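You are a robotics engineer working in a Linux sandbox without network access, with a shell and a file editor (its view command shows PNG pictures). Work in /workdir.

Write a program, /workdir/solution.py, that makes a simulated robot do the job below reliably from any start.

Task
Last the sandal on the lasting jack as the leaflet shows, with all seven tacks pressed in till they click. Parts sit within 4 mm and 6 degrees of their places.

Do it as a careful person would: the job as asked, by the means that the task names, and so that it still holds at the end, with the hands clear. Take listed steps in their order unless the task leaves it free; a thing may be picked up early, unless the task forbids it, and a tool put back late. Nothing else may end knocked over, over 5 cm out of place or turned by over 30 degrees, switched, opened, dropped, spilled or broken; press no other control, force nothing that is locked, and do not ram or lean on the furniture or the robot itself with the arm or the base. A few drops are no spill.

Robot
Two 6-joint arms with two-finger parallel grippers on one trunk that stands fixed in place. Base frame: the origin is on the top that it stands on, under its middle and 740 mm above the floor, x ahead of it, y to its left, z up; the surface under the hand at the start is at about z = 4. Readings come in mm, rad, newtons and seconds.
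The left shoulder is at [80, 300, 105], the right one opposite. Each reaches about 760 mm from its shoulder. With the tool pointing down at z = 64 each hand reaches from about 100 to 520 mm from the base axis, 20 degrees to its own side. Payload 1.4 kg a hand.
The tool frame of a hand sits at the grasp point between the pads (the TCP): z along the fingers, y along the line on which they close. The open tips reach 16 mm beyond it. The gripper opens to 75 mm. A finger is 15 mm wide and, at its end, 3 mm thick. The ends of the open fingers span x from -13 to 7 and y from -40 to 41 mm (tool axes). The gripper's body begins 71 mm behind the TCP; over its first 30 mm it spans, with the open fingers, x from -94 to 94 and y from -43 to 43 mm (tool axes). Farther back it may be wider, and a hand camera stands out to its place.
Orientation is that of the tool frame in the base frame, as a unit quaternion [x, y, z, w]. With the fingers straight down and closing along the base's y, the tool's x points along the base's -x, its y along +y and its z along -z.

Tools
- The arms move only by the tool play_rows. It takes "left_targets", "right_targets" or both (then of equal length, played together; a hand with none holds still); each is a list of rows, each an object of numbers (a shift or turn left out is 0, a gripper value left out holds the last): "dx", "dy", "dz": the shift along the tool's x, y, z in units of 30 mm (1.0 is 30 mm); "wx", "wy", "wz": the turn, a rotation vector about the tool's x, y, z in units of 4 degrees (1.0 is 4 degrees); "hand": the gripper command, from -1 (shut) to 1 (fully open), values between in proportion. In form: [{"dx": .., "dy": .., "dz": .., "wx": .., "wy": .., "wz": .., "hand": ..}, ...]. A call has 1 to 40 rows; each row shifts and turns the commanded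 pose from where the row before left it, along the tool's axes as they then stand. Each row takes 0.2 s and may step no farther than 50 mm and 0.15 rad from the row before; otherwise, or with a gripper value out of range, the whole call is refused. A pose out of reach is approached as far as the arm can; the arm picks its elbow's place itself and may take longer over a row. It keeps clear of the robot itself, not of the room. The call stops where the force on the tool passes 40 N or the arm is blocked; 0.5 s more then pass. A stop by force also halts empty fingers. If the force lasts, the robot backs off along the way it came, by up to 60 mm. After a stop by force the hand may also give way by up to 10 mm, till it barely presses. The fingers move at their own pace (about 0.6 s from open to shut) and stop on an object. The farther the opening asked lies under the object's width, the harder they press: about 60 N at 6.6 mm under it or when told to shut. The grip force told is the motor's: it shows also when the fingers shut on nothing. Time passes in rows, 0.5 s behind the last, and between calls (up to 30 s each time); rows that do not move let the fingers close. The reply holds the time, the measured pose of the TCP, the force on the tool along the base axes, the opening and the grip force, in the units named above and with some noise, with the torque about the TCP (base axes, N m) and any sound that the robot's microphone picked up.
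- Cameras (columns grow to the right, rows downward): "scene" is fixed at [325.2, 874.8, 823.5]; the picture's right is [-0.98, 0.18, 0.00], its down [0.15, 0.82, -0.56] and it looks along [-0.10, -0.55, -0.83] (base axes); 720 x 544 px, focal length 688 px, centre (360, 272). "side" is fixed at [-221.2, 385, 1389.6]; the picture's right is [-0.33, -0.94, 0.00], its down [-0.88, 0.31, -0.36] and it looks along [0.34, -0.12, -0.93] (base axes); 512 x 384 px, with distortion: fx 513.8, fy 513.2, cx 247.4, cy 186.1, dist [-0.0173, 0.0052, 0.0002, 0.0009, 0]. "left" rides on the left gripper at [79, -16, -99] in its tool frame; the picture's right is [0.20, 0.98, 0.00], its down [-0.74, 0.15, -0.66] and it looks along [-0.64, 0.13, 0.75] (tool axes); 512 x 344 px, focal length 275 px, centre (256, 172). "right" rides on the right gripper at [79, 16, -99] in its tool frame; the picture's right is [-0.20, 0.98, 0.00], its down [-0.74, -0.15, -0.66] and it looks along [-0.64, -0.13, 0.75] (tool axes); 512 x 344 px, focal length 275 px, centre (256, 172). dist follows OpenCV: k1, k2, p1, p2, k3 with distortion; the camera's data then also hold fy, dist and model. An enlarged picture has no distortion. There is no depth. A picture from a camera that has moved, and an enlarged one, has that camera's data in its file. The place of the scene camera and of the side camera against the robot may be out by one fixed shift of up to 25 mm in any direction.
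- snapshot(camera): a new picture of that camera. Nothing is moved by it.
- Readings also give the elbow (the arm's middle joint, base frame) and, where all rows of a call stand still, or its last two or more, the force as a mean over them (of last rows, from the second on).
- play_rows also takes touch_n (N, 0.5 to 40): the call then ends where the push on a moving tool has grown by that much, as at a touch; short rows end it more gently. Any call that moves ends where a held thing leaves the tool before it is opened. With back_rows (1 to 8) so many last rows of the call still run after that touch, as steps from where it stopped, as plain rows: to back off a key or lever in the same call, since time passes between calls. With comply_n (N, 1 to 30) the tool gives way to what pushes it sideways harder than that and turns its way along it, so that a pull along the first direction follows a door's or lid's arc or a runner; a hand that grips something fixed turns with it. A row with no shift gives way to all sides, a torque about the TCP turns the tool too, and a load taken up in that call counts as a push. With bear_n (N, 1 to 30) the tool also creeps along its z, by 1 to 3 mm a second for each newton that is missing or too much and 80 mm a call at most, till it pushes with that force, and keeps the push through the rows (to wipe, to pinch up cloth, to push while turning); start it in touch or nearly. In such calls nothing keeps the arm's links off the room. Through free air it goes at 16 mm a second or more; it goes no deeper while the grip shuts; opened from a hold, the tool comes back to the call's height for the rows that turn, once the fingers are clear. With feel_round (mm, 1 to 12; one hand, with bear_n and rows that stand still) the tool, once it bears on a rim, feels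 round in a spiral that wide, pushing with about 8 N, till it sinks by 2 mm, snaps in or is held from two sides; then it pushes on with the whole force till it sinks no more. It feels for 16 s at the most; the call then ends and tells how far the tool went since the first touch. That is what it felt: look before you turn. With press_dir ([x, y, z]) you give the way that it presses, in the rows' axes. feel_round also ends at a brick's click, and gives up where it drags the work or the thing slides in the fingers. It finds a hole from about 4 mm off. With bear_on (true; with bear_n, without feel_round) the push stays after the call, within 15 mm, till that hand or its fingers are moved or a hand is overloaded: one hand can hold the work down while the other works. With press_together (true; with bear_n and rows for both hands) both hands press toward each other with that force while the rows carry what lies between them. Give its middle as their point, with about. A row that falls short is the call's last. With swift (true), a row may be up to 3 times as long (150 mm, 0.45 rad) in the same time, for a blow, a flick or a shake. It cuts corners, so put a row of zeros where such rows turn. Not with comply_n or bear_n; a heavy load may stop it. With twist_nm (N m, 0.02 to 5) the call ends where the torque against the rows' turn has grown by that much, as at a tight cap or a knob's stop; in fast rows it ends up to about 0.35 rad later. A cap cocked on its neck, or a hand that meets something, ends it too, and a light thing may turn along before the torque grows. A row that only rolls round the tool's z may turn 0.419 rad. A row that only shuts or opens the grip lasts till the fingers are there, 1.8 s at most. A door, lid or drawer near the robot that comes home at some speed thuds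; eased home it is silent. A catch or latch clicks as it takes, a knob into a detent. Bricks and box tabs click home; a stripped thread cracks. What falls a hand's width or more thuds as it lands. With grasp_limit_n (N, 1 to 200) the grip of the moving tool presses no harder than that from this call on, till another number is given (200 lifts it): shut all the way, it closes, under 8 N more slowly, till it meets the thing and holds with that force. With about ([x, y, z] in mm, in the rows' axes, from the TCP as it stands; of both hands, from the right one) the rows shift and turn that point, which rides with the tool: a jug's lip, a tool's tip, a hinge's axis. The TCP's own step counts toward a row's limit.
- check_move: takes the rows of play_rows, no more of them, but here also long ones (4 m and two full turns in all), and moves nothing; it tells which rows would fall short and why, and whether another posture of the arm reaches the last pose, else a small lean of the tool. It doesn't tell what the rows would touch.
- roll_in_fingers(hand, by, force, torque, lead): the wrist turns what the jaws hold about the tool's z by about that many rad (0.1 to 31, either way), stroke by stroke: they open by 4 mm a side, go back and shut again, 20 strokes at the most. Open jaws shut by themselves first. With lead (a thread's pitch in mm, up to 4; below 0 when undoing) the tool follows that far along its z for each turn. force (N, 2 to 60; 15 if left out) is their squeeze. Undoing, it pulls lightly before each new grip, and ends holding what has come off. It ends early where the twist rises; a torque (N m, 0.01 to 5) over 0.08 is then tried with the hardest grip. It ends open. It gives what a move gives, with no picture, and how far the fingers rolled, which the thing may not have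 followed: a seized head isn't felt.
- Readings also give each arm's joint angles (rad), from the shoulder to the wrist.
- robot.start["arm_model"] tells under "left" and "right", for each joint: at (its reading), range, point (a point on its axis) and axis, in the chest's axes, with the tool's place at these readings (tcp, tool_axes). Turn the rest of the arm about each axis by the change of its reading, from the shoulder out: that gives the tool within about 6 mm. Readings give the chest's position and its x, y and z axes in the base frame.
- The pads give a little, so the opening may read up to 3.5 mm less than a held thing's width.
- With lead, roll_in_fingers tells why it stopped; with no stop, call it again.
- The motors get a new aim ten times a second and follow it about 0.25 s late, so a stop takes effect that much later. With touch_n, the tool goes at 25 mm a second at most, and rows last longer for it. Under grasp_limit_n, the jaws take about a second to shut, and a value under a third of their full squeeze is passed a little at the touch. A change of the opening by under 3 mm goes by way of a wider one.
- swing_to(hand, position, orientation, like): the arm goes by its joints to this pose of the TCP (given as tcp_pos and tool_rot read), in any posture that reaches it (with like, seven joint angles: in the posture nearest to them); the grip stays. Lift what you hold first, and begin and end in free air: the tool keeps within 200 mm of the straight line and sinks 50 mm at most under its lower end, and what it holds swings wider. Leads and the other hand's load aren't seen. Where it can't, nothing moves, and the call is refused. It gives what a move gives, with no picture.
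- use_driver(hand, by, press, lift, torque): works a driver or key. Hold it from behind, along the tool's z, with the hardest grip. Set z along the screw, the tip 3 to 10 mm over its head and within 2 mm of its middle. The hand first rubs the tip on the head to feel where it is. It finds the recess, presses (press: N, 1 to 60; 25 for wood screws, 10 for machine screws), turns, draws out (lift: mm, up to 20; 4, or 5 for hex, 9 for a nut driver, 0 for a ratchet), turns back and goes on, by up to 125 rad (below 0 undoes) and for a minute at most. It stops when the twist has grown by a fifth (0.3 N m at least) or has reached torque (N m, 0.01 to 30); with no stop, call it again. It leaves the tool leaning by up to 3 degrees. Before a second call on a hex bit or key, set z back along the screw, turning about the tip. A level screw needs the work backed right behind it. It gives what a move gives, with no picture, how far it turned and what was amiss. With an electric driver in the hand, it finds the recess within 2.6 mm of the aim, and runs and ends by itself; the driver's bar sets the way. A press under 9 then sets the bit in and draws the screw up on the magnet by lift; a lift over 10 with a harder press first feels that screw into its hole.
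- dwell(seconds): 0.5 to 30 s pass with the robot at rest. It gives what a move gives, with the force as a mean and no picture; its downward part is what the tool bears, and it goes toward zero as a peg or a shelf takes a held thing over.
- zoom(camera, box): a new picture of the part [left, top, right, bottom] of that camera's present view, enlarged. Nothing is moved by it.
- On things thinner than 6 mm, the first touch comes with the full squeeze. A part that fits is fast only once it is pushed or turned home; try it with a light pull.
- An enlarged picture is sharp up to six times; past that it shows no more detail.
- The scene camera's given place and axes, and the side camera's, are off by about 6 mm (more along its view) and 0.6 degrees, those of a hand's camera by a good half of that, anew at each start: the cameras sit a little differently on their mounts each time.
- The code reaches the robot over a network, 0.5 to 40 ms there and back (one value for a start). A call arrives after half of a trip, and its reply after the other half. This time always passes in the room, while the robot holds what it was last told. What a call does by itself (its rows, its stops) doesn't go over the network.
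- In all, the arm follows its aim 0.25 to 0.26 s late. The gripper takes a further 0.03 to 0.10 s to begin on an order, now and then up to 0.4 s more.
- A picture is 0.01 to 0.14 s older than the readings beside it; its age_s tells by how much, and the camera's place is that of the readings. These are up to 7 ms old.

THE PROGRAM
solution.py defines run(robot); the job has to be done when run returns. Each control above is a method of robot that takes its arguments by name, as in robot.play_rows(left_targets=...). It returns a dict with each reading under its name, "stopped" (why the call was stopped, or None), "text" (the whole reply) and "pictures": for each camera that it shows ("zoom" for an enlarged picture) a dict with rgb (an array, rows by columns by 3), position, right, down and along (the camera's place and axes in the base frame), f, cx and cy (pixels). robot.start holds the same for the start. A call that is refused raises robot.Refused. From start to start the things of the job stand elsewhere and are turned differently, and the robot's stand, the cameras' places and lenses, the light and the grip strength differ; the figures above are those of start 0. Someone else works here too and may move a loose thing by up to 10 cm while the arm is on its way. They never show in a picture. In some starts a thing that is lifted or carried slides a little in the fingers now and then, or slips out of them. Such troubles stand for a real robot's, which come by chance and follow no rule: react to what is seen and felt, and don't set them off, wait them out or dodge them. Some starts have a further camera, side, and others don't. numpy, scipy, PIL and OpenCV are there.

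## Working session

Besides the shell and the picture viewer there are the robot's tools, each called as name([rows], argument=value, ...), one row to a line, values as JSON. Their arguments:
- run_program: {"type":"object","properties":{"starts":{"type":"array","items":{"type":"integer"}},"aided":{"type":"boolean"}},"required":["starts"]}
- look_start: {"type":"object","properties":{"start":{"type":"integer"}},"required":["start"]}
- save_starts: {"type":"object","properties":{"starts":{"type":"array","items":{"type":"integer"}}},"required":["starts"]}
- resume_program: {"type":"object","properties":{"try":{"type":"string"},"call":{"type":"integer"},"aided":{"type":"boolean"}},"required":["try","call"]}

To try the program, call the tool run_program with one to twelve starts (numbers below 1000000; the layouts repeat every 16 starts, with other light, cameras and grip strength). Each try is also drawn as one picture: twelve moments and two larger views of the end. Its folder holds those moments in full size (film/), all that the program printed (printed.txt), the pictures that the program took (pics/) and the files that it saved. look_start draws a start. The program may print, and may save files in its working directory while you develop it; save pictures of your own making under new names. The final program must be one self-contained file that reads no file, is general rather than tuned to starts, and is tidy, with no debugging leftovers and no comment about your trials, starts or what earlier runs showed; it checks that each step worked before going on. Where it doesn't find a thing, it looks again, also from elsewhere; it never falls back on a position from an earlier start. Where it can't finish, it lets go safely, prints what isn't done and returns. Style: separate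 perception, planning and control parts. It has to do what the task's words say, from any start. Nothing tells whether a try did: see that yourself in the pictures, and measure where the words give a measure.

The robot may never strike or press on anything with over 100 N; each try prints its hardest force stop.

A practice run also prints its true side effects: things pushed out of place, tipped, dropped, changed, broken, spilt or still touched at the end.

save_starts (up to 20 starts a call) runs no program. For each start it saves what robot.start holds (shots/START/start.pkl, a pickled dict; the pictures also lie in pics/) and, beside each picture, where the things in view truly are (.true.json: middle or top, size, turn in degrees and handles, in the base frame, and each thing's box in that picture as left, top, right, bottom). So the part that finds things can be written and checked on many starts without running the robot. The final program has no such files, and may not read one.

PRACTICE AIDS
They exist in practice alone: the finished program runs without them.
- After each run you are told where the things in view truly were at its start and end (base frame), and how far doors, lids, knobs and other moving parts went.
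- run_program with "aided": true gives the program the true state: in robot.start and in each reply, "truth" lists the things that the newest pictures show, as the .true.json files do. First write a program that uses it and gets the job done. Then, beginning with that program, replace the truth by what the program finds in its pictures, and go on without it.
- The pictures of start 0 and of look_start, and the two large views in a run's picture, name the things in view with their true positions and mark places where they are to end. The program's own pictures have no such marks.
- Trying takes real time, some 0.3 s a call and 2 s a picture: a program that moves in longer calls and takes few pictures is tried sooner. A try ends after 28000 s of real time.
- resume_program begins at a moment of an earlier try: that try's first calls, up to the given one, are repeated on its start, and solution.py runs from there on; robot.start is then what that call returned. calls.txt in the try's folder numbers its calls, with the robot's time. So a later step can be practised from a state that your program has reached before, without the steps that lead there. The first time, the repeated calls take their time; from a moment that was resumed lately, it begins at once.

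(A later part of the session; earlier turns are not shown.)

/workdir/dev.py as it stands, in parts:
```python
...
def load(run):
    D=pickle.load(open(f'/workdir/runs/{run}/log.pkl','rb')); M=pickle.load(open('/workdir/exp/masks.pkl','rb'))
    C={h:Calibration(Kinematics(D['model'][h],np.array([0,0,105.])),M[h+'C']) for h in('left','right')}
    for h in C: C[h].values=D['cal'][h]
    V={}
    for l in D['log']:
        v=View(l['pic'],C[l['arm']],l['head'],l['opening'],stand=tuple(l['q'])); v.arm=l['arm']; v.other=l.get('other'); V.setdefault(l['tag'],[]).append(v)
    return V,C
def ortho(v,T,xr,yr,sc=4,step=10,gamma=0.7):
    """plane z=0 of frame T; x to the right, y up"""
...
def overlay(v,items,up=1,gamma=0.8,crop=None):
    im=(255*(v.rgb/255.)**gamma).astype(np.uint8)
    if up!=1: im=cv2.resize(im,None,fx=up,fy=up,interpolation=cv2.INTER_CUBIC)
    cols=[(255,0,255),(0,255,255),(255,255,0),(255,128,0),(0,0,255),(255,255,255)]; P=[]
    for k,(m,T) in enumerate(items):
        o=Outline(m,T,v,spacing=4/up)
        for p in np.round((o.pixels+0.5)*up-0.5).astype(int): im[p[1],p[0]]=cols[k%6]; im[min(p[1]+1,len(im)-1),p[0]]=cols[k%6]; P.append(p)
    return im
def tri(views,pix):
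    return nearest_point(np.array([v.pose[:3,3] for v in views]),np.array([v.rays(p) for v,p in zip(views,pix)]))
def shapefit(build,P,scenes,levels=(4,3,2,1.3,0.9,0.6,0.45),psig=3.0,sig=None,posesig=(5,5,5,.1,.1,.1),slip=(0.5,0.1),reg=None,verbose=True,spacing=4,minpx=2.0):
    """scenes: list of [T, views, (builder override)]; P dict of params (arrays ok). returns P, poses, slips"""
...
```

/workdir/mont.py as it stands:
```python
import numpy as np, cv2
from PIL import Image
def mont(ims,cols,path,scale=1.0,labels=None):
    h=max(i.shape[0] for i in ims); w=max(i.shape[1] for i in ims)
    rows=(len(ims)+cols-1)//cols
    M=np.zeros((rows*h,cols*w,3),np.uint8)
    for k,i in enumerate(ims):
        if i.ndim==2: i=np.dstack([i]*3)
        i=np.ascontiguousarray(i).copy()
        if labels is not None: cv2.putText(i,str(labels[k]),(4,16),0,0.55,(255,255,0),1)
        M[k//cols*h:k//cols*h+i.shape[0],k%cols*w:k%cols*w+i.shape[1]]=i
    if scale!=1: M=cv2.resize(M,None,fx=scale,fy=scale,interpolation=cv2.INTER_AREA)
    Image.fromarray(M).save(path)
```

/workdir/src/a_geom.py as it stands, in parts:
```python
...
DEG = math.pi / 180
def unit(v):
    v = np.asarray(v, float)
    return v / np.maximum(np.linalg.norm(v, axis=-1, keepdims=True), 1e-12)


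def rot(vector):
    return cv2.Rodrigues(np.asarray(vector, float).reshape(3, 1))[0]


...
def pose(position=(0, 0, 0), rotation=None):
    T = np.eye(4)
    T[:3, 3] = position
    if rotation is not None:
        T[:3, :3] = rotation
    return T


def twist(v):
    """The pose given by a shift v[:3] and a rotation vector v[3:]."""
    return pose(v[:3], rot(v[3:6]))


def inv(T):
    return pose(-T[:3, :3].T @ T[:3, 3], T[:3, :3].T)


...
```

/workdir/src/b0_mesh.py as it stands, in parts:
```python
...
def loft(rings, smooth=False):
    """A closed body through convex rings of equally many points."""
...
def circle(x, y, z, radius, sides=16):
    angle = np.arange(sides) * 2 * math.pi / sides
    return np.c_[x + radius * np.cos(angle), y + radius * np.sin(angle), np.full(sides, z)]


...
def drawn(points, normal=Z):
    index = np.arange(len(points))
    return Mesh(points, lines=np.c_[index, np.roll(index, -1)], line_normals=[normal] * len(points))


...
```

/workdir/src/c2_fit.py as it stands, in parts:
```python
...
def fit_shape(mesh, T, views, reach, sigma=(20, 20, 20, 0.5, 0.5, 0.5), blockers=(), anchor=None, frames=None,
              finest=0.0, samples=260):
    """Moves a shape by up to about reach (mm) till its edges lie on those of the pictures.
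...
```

View /workdir/pics/a.png

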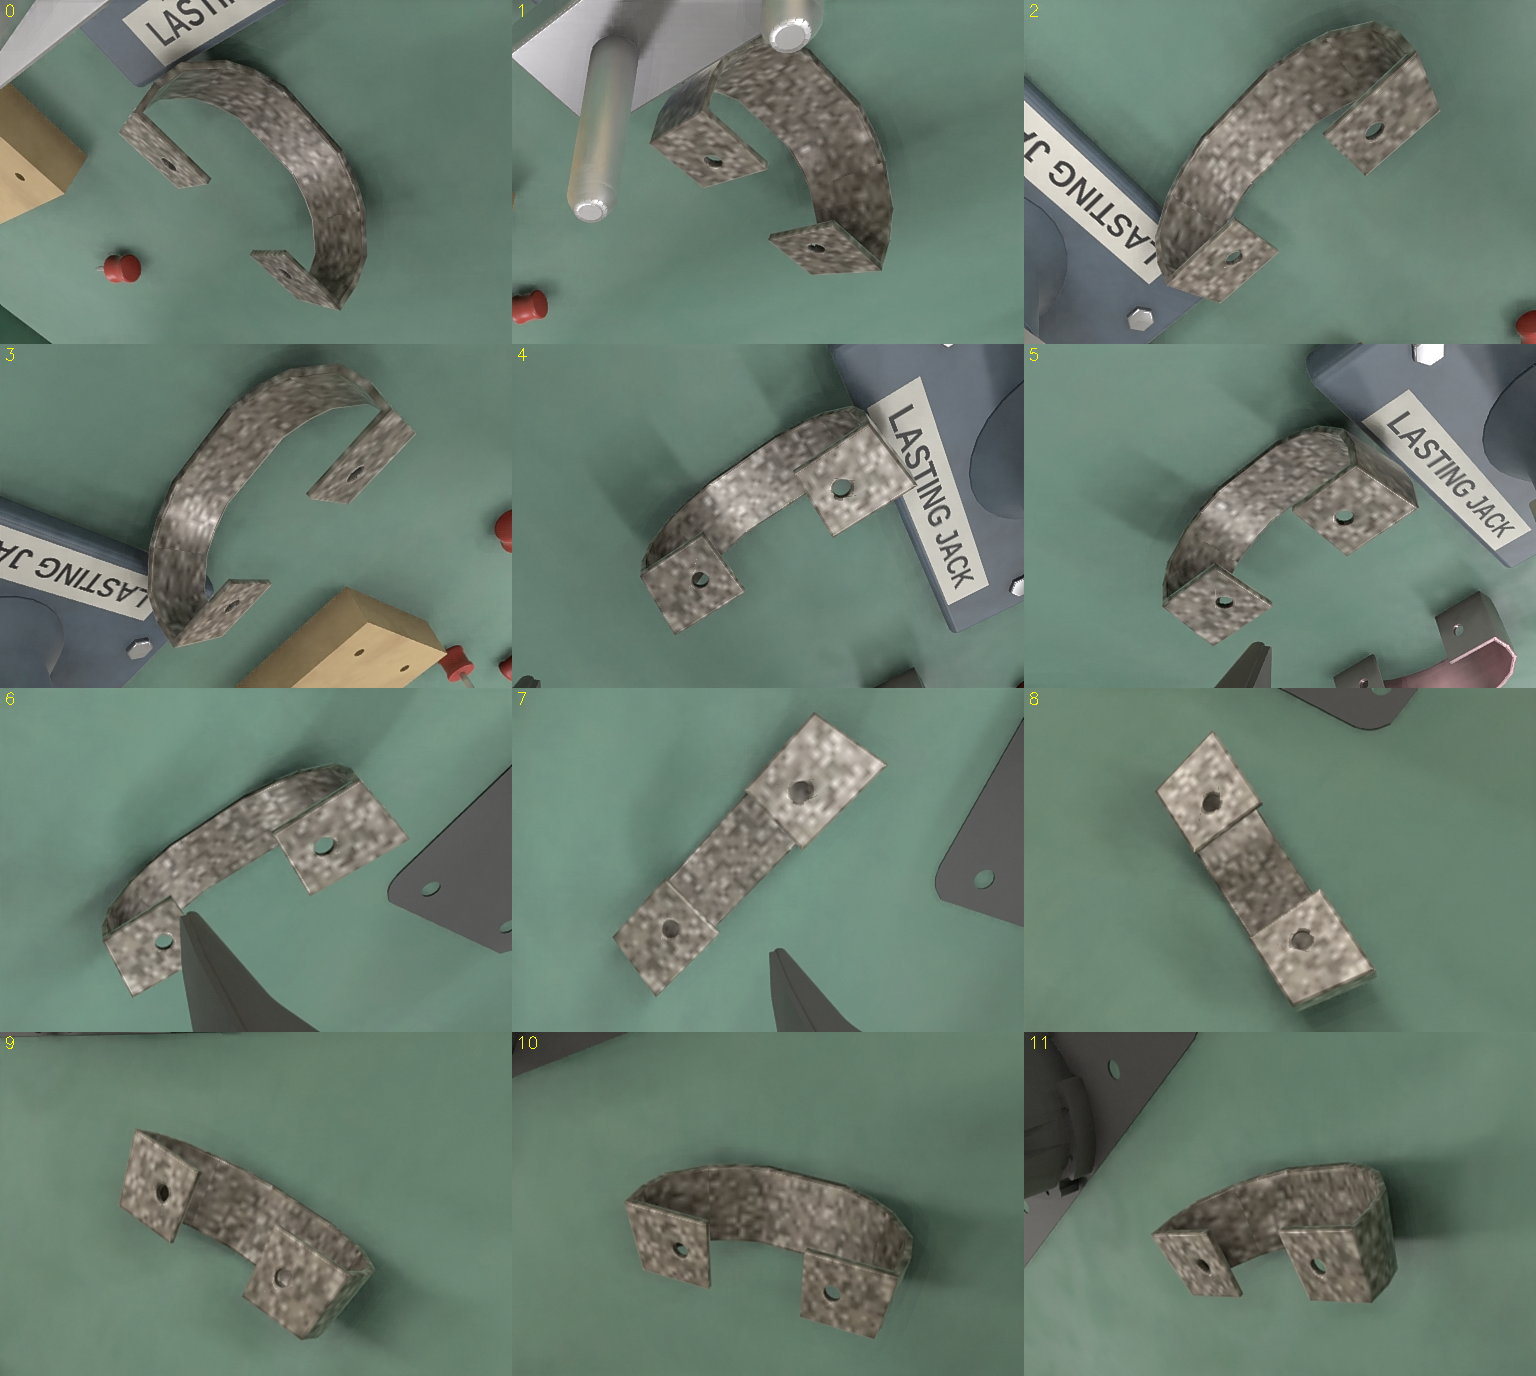

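View /workdir/pics/b.png

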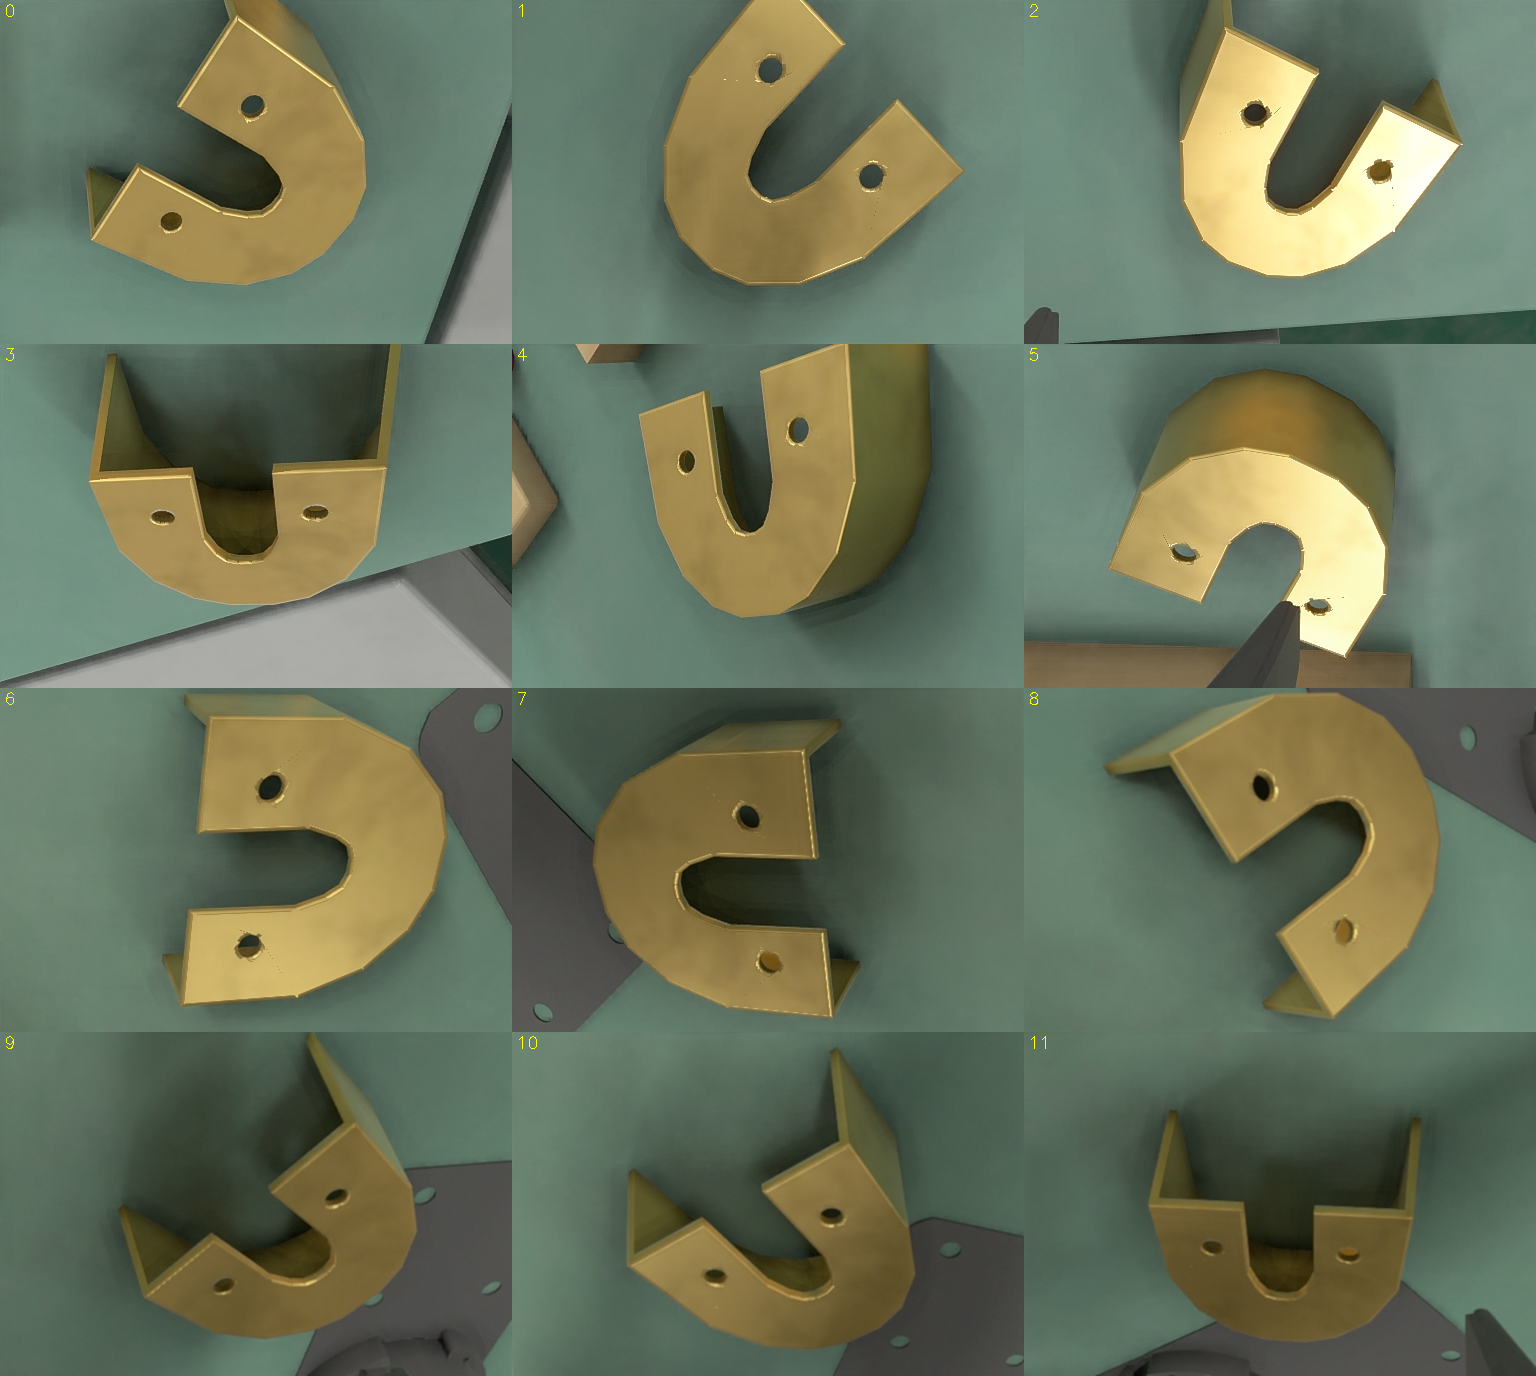

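```bash
cd /workdir && python - <<'E'
from dev import *
U,_=load('007_start12'); V,_=load('007_start6'); Q,_=load('007_start10')
v=U['vamp']
c1=tri([v[1],v[4],v[5],v[7]],[(418,177),(138,283),(167,293),(114,66)]); print(c1)
c1=tri([v[1],v[6],v[8],v[0]],[(418,177),(237,318),(148,28),(305,318)]); print(c1)
for z in (24,):
  ims=[ortho(v[i],pose([167,-79,z]),(-55,55),(-55,55),sc=4.5) for i in (0,1,3,5,7,8)]
mont(ims,3,'pics/a.png')
E
```

```text
[183.42 -85.8   77.64]
[167.66 -63.79  86.66]
```

View /workdir/pics/a.png

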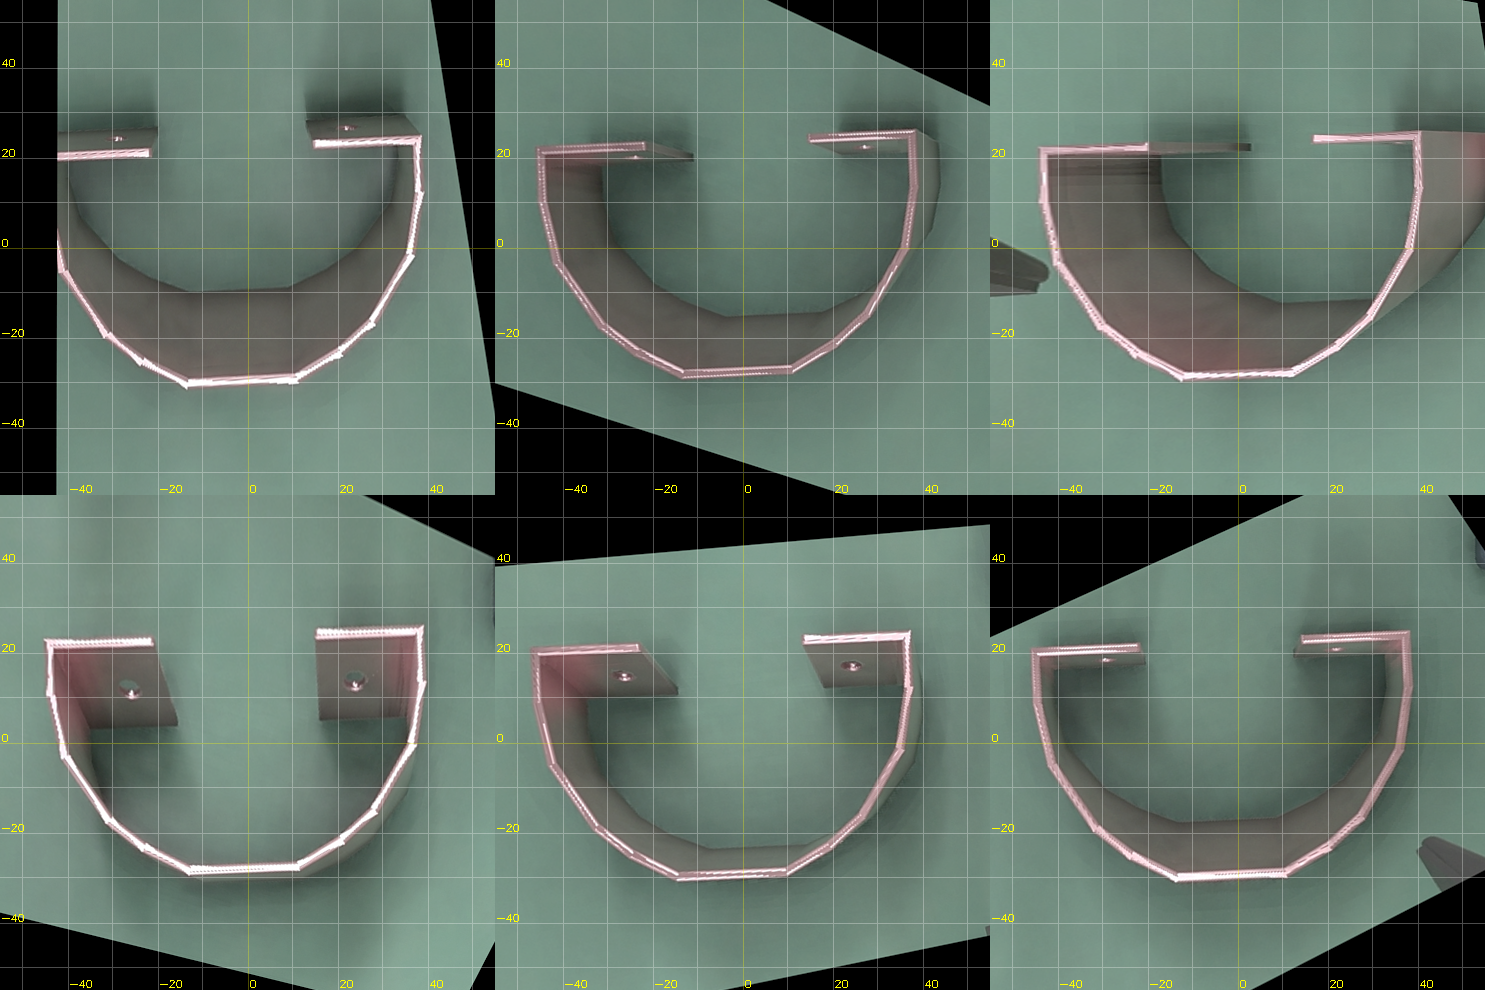

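```bash
cd /workdir && cat >> src/b0_mesh.py <<'E'


def offset_line(line, by):
    """A polyline in the plane, moved to its left."""
    left = unit(np.diff(line, axis=0)) @ np.array([[0, 1], [-1, 0]])
    before, after = np.r_[left[:1], left], np.r_[left, left[-1:]]
    return line + by * (before + after) / (1 + (before * after).sum(1, keepdims=True))
E
cat > m_strap.py <<'E'
from dev import *
U,_=load('007_start12'); V,_=load('007_start6'); Q,_=load('007_start10'); U2,_=load('006_start12')
def build(p):
    rims=[]
    for x,k in((-p['w'],'a'),(p['w'],'b')):
        half=np.c_[p[k+'y'],np.r_[0,0,p[k+'z']]]
        line=np.r_[half,half[::-1]*[-1,1]]
        rims.append([np.c_[np.full(len(line),x),l] for l in (line,offset_line(line,-p['t']))])
    m=loft(np.stack([rims[0][0],rims[1][0],rims[1][1],rims[0][1]],1))
    for s in(1,-1): m=m+drawn(circle(p['hx'],s*p['hy'],0.05,p['hr'],12))+drawn(circle(p['hx'],s*p['hy'],-p['t']-0.05,p['hr'],12),-Z)
    return m
if __name__=='__main__':
  if sys.argv[1]=='vamp':
    P=dict(w=12,t=1.8,ay=[18,42,42.2,39.8,30.5,23,12],az=[-12.5,-26,-41,-46.5,-53],by=[18,42,42.2,38,29,21,11],bz=[-11,-23,-35,-40,-44],hx=0,hy=26.7,hr=2.2)
    T=pose([163.5,-56,12],rot(Z*2.5*DEG)@np.column_stack([-Z,-X,Y]))
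    f=fit_shape(build(P),T,U['vamp'][::2],4); print(f.support)
    sc=[[f.pose,U['vamp']]]; show=[(0,i) for i in(1,2,3,4,6,7,9,10,11)]
  else:
    P=dict(w=11,t=1.8,ay=[15,42,42,38,30,22,11],az=[-9,-18,-28,-32,-36],by=[15,39.5,39.5,36,28,20,10],bz=[-8,-16,-25,-28,-31],hx=0,hy=24,hr=2.2)
    sc=[]
    for vs,c,y in((U['toe'],[193,70,16],94),(Q['toe'],[159,-196,16],-24)):
        fs=[]
        for s in(1,-1):
          for yy in (0,180):
            R=rot(Z*(y+yy)*DEG)@rot(Y*s*13*DEG); fs.append(fit_shape(build(P),pose(c+R@[0,0,18.5],R),vs[::2],8))
        print([round(f.support,2) for f in fs]); sc.append([max(fs,key=lambda f:f.support).pose,vs])
    show=[(0,0),(0,1),(0,2),(0,3),(0,5),(1,1),(1,3),(1,4),(1,5)]
  d2=lambda p:np.r_[np.diff(np.array(p['az'])/p['az'][-1]-np.array(p['bz'])/p['bz'][-1])/0.03]
  P,Ts,S=shapefit(build,P,sc,levels=(3,2.5,2,1.5,1.2,.9,.7),sig=dict(t=.01,hr=.01,w=.01,hx=.01),reg=d2,verbose=False)
  for s,T in zip(sc,Ts): s[0]=T
  P,Ts,S=shapefit(build,P,sc,levels=(.7,.6,.5,.4),psig=1.5,reg=d2)
  pickle.dump((P,Ts),open('m_%s.pkl'%sys.argv[1],'wb'))
  m=build(P); mont([overlay(sc[s][1][i],[(m,S[s,id(sc[s][1][i])])]) for s,i in show],3,'pics/%s.png'%sys.argv[1])
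E
python m_strap.py vamp & python m_strap.py toe; wait
```

```text
0.7203861966499757
support 0.67 rms 0.142 slips [0.99 0.61 0.86]
w=11.86; t=2.06; ay=[18.07, 42.45, 42.45, 39.82, 30.52, 22.49, 12.24]; az=[-12.68, -26.95, -41.5, -48.2, -53.84]; by=[18.24, 42.28, 42.48, 39.93, 30.17, 21.93, 12.48]?; bz=[-10.21, -21.47, -33.49, -38.72, -42.74]; hx=-0.8; hy=26.88; hr=2.03
pose [163.21 -54.98  10.13] [ 144.23   88.79 -123.09]
[np.float64(0.72), np.float64(0.35), np.float64(0.58), np.float64(0.5)]
[np.float64(0.68), np.float64(0.28), np.float64(0.27), np.float64(0.47)]
support 0.61 rms 0.149 slips [0.64 0.67 0.71]
w=10.98; t=1.57; ay=[15.03, 41.55, 41.17, 39.05, 29.98, 22.76, 12.17]; az=[-10.05, -18.55, -28.37, -32.52, -35.9]; by=[14.95, 37.73, 37.3, 35.31, 26.4, 19.86, 12.28]?; bz=[-9.25, -16.58, -25.15, -28.2, -30.71]; hx=0.02; hy=23.93; hr=2.52
pose [190.95  71.91  31.22] [ 0.38 13.07 93.23]
pose [ 172.01 -194.22   35.68] [ -0.72  13.23 -22.84]
```

View /workdir/pics/vamp.png

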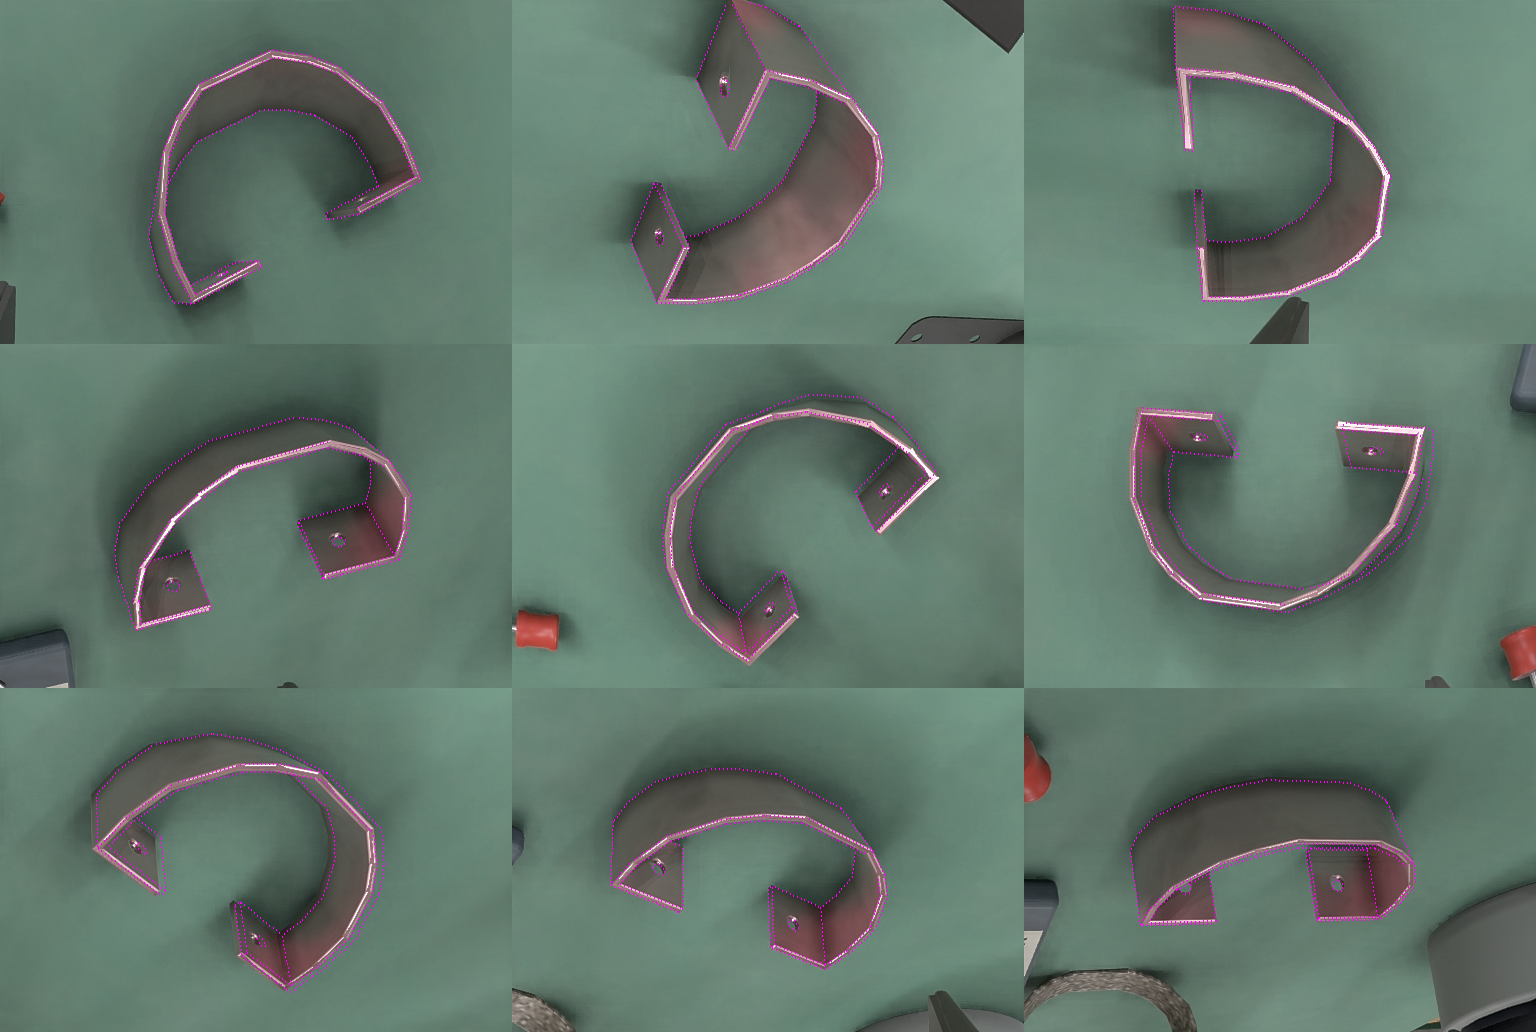

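View /workdir/pics/toe.png

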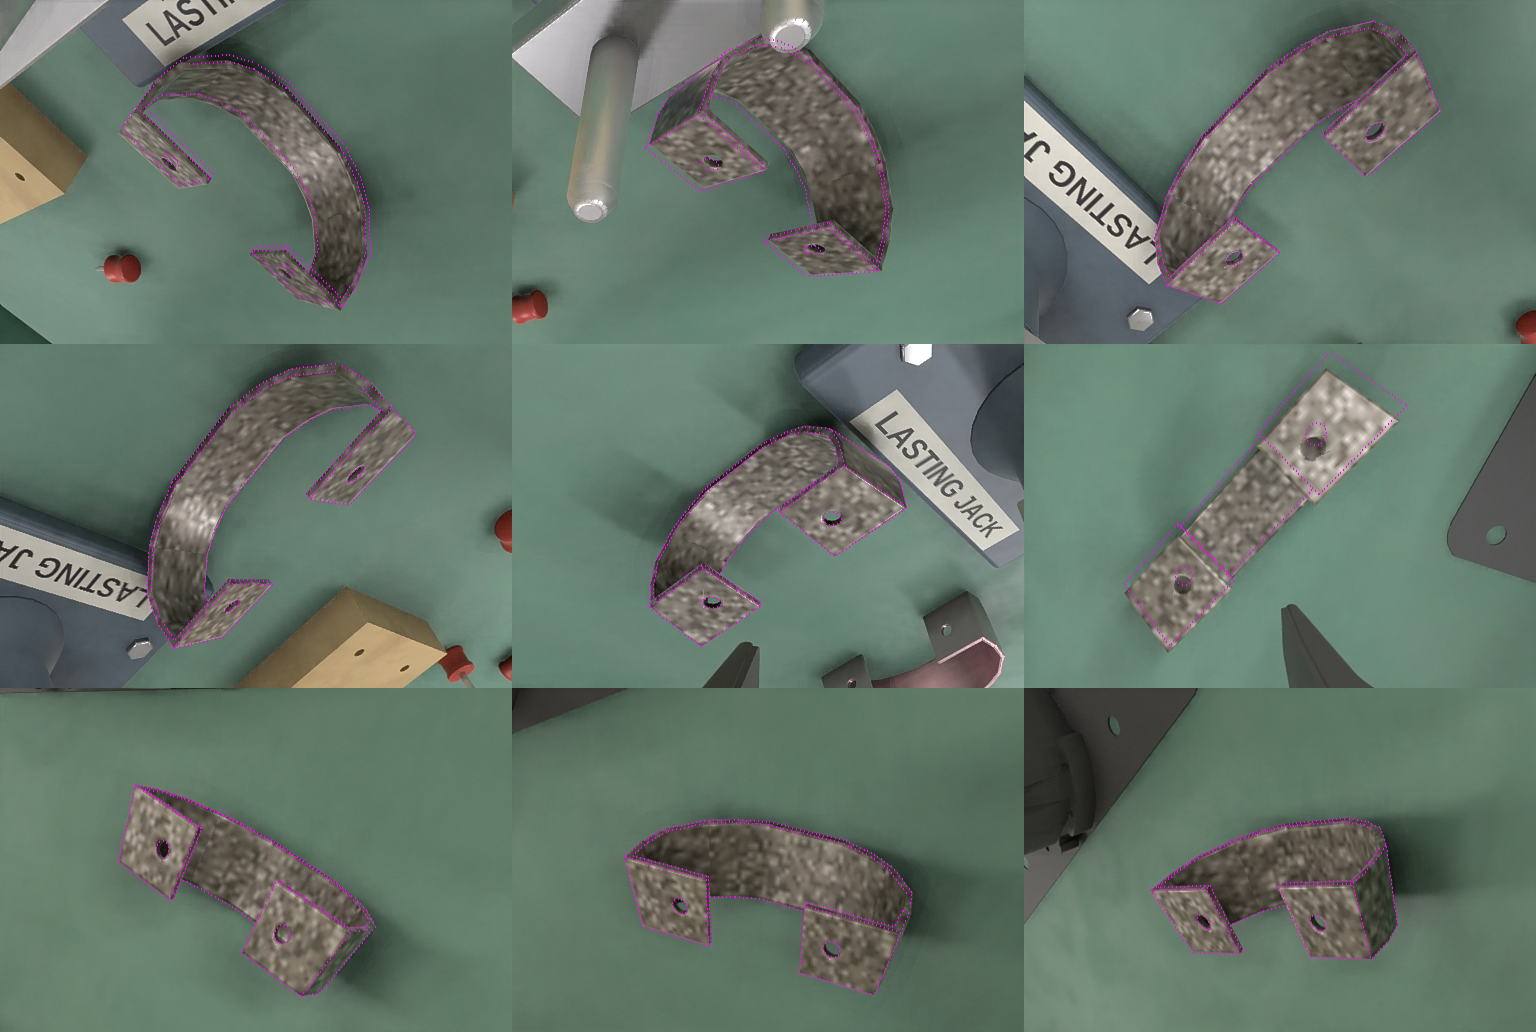

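```bash
cd /workdir && cat > m_strap2.py <<'E'
from m_strap import *
name=sys.argv[1]
P,Ts=pickle.load(open('m_%s.pkl'%name,'rb'))
sets=[U['vamp']] if name=='vamp' else [U['toe'],Q['toe']]
P['t']=1.7;P['hx']=0
m=build(P); sc=[]
for vs,T in zip(sets,Ts):
    for v in vs:
        fs=[fit_shape(m,T@twist(np.r_[d,0,0,0]),[v],r,sigma=(3,3,3,.02,.02,.02),anchor=T) for d,r in(([0,0,0],1),([0,0,0],2.5),([0,0,0],5),([2,0,0],3),([-2,0,0],3))]
        f=max(fs,key=lambda f:f.support); print(round(f.support,2),(inv(T)@f.pose)[:3,3],end='; '); sc.append([f.pose,[v]])
d2=lambda p:np.r_[np.diff(np.array(p['az'])/p['az'][-1]-np.array(p['bz'])/p['bz'][-1])/0.03,(p['hy']-(26.9 if name=='vamp' else 24.1))/.02]
P,Ts,S=shapefit(build,P,sc,levels=(1,.7,.6,.5,.4,.4),psig=1.5,reg=d2,posesig=(2,2,2,.01,.01,.01),verbose=False,sig=dict(hx=.05))
print(); print('; '.join(f'{k}={np.round(P[k],2).tolist()}' for k in P))
pickle.dump((P,Ts),open('m2_%s.pkl'%name,'wb'))
m=build(P); mont([overlay(sc[s][1][0],[(m,S[s,id(sc[s][1][0])])]) for s in (1,3,7,9,10,11)],3,'pics/%s.png'%name)
E
python m_strap2.py vamp > /tmp/a.txt & python m_strap2.py toe; wait; cat /tmp/a.txt
python - <<'E'
from dev import *
U,_=load('007_start12'); V,_=load('007_start6')
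R=rot(Z*-119*DEG)
ims=[ortho(U['heel'][i],pose([314,294,28],R),(-45,45),(-45,45),sc=5.5) for i in (1,2,3)]
R=rot(Z*-40*DEG)
ims+=[ortho(V['heel'][i],pose([126,201,28],R),(-45,45),(-45,45),sc=5.5) for i in (0,1,5)]
mont(ims,3,'pics/a.png')
E
```

```text
0.88 [-0.19 -0.73  1.96]; 0.82 [-0.19  1.37 -2.27]; 0.93 [-0.59 -0.88  0.  ]; 0.92 [-0.64  0.05  1.08]; 0.83 [-0.56  0.7   0.55]; 0.91 [0.34 0.09 0.82]; 0.92 [ 3.15  0.54 -0.34]; 0.93 [-0.25 -1.8   0.42]; 0.88 [-1.41  0.32  0.53]; 0.78 [-3.75  0.76 -3.07]; 0.94 [-2.48  2.29 -2.8 ]; 0.9 [1.37 0.73 0.7 ]; 0.89 [ 0.59 -0.31 -0.86]; 0.79 [ 0.76 -0.53  0.55]; 0.83 [ 0.43 -0.66  0.09]; 0.87 [0.21 1.11 2.56]; 0.91 [ 0.12 -0.83  2.16]; 0.86 [ 0.08 -0.89  0.87]; 
w=10.98; t=1.63; ay=[15.1, 41.77, 41.44, 39.0, 29.58, 22.56, 12.24]; az=[-10.41, -18.98, -28.91, -32.9, -36.31]; by=[15.06, 38.0, 37.54, 35.35, 26.75, 20.56, 12.43]; bz=[-9.76, -17.04, -25.35, -28.26, -31.04]; hx=-0.01; hy=24.08; hr=2.51
0.92 [ 0.66  0.15 -1.91]; 0.84 [1.22 1.52 0.86]; 0.9 [-0.09  0.65 -1.38]; 0.91 [-0.36 -0.33  0.04]; 0.85 [ 0.94 -0.14  0.14]; 0.84 [-0.43 -0.55  1.24]; 0.78 [-0.72 -0.5   1.02]; 0.87 [ 0.7   2.1  -0.06]; 0.83 [ 0.27  0.28 -0.76]; 0.86 [ 0.09 -1.38  1.3 ]; 0.9 [ 0.08 -0.8   0.38]; 0.83 [ 0.96  1.02 -0.31]; 
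w=11.88; t=2.14; ay=[18.04, 42.4, 42.42, 39.71, 30.31, 22.6, 12.3]; az=[-12.82, -26.86, -41.76, -48.25, -53.91]; by=[18.2, 42.3, 42.46, 39.7, 30.11, 22.49, 12.31]; bz=[-10.38, -21.84, -33.58, -38.56, -42.87]; hx=0.01; hy=26.91; hr=2.63
```

View /workdir/pics/a.png

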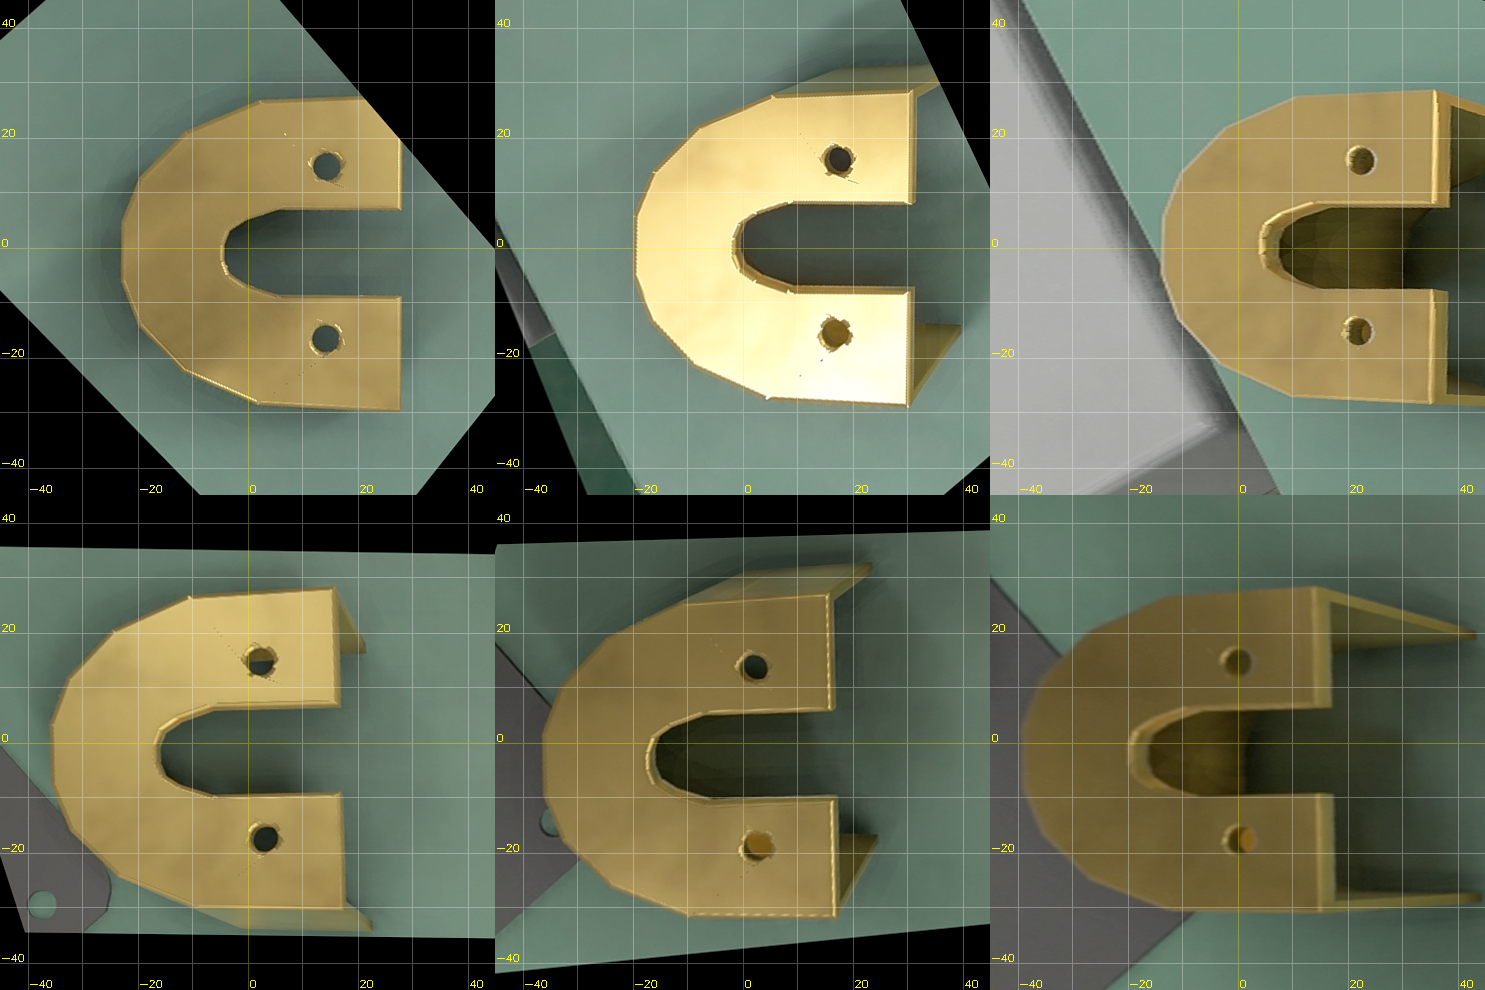

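```bash
cd /workdir && cat >> dev.py <<'E'

def perview(m,T,vs,tries=(([0,0,0],1.5),([0,0,0],3),([0,0,0],6)),sigma=(4,4,4,.02,.02,.02)):
    sc=[]
    for v in vs:
        f=max([fit_shape(m,T@twist(np.r_[d,0,0,0]),[v],r,sigma=sigma,anchor=T) for d,r in tries],key=lambda f:f.support)
        print(round(f.support,2),(inv(T)@f.pose)[:3,3],end='; '); sc.append([f.pose,[v]])
    print(); return sc
def showP(P): print('; '.join(f'{k}={np.round(P[k],2).tolist()}' for k in P))
def gam(v): return (255*(v.rgb/255.)**0.75).astype(np.uint8)
E
cat > m_heel.py <<'E'
from dev import *
U,_=load('007_start12'); V,_=load('007_start6')
def build(p):
    mir=lambda h:np.r_[h,h[::-1]*[1,-1]]
    o=mir(np.c_[p['ox'],p['oy']]); i=mir(np.c_[np.r_[p['ox'][0],p['ix']],p['iy']]); w=offset_line(o,p['tw']); b=mir(np.c_[p['ox']+p['bx'],p['oy']+p['by']]); wb=offset_line(b,p['tw'])
    at=lambda l,z:np.c_[l,np.full(len(l),z)]
    m=loft(np.stack([at(o,0),at(i,0),at(i,-p['t']),at(w,-p['t']),at(wb,-p['h']),at(b,-p['h'])],1))
    for s in(1,-1): m=m+drawn(circle(0,s*p['hy'],0.05,p['hr'],12))
    return m
P=dict(ox=np.array([14,-12,-25.5,-34,-37.5]),oy=np.array([29.2,27.8,22,13.5,5]),ix=[-8,-14,-17.5,-19],iy=[8.2,8.2,6.5,4,1.3],tw=2,t=2,h=29,hy=16,hr=2.6,bx=np.zeros(5),by=np.zeros(5))
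m=build(P); sc=[]
for vs,c,y,dx in((U['heel'],[314,294,25],-119,16),(V['heel'],[126,201,29],-40,2)):
    R=rot(Z*y*DEG); f=fit_shape(m,pose(c+R@[dx,0,0],R),vs,6); print(f.support,f.pose[:3,3]); sc+=perview(m,f.pose,vs)
P,Ts,S=shapefit(build,P,sc,levels=(1.5,1,.7,.6,.5,.4,.4),psig=1.5,reg=lambda p:np.array([(p['ox'][0]-p['ox'][-1]-52)/.02]),posesig=(2,2,2,.01,.01,.01),verbose=False)
showP(P); pickle.dump((P,Ts),open('m2_heel.pkl','wb'))
m=build(P); mont([overlay(sc[s][1][0],[(m,S[s,id(sc[s][1][0])])]) for s in (0,3,4,5,9,12)],3,'pics/a.png')
E
python m_heel.py & python - <<'E'
from dev import *
W,_=load('006_start6'); V,_=load('007_start6');U,_=load('007_start12')
print({k:len(v) for k,v in W.items()})
mont([gam(v) for v in W['insole'][:5]+V['shank']+W['shank'][:3]+V['tack']],3,'pics/b.png',labels=list(range(12)))
E
wait
```

```text
{'v': 16, 'v2': 27, 'jack': 8, 'last': 10, 'insole': 5, 'heel': 1, 'shank': 3, 'fing': 8, 'fingz': 8}
0.7586668836510393 [307.96 281.47  23.72]
0.84 [ 1.94 -1.24  2.74]; 0.72 [ 0.36 -1.71  3.39]; 0.8 [ 2.11 -1.31  2.44]; 0.76 [3.93 0.19 1.49]; 0.87 [ 1.63 -4.13  1.68]; 0.8 [-1.8  -1.01  1.33]; 0.89 [-0.18 -4.8  -0.36]; 0.68 [0.7  1.7  1.13]; 
0.6809213100435086 [128.22 197.4   31.16]
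0.75 [-0.4  -1.26  1.13]; 0.78 [-0.52  0.23  0.58]; 0.62 [ 0.86 -0.4   1.25]; 0.73 [ 0.15 -1.36  0.51]; 0.71 [-0.45 -1.39  0.34]; 0.67 [ 0.25 -0.61  0.03]; 0.72 [-0.06  0.25  0.09]; 
ox=[14.03, -12.59, -26.36, -34.7, -37.96]; oy=[29.32, 28.2, 22.24, 13.75, 5.58]; ix=[-9.04, -14.78, -17.67, -18.6]; iy=[7.74, 7.68, 5.74, 3.88, 1.57]; tw=2.2; t=1.8; h=28.53; hy=15.88; hr=2.38; bx=[-0.43, -0.24, -0.42, 0.04, -0.08]; by=[0.11, 0.04, -0.18, 0.11, -0.02]
```

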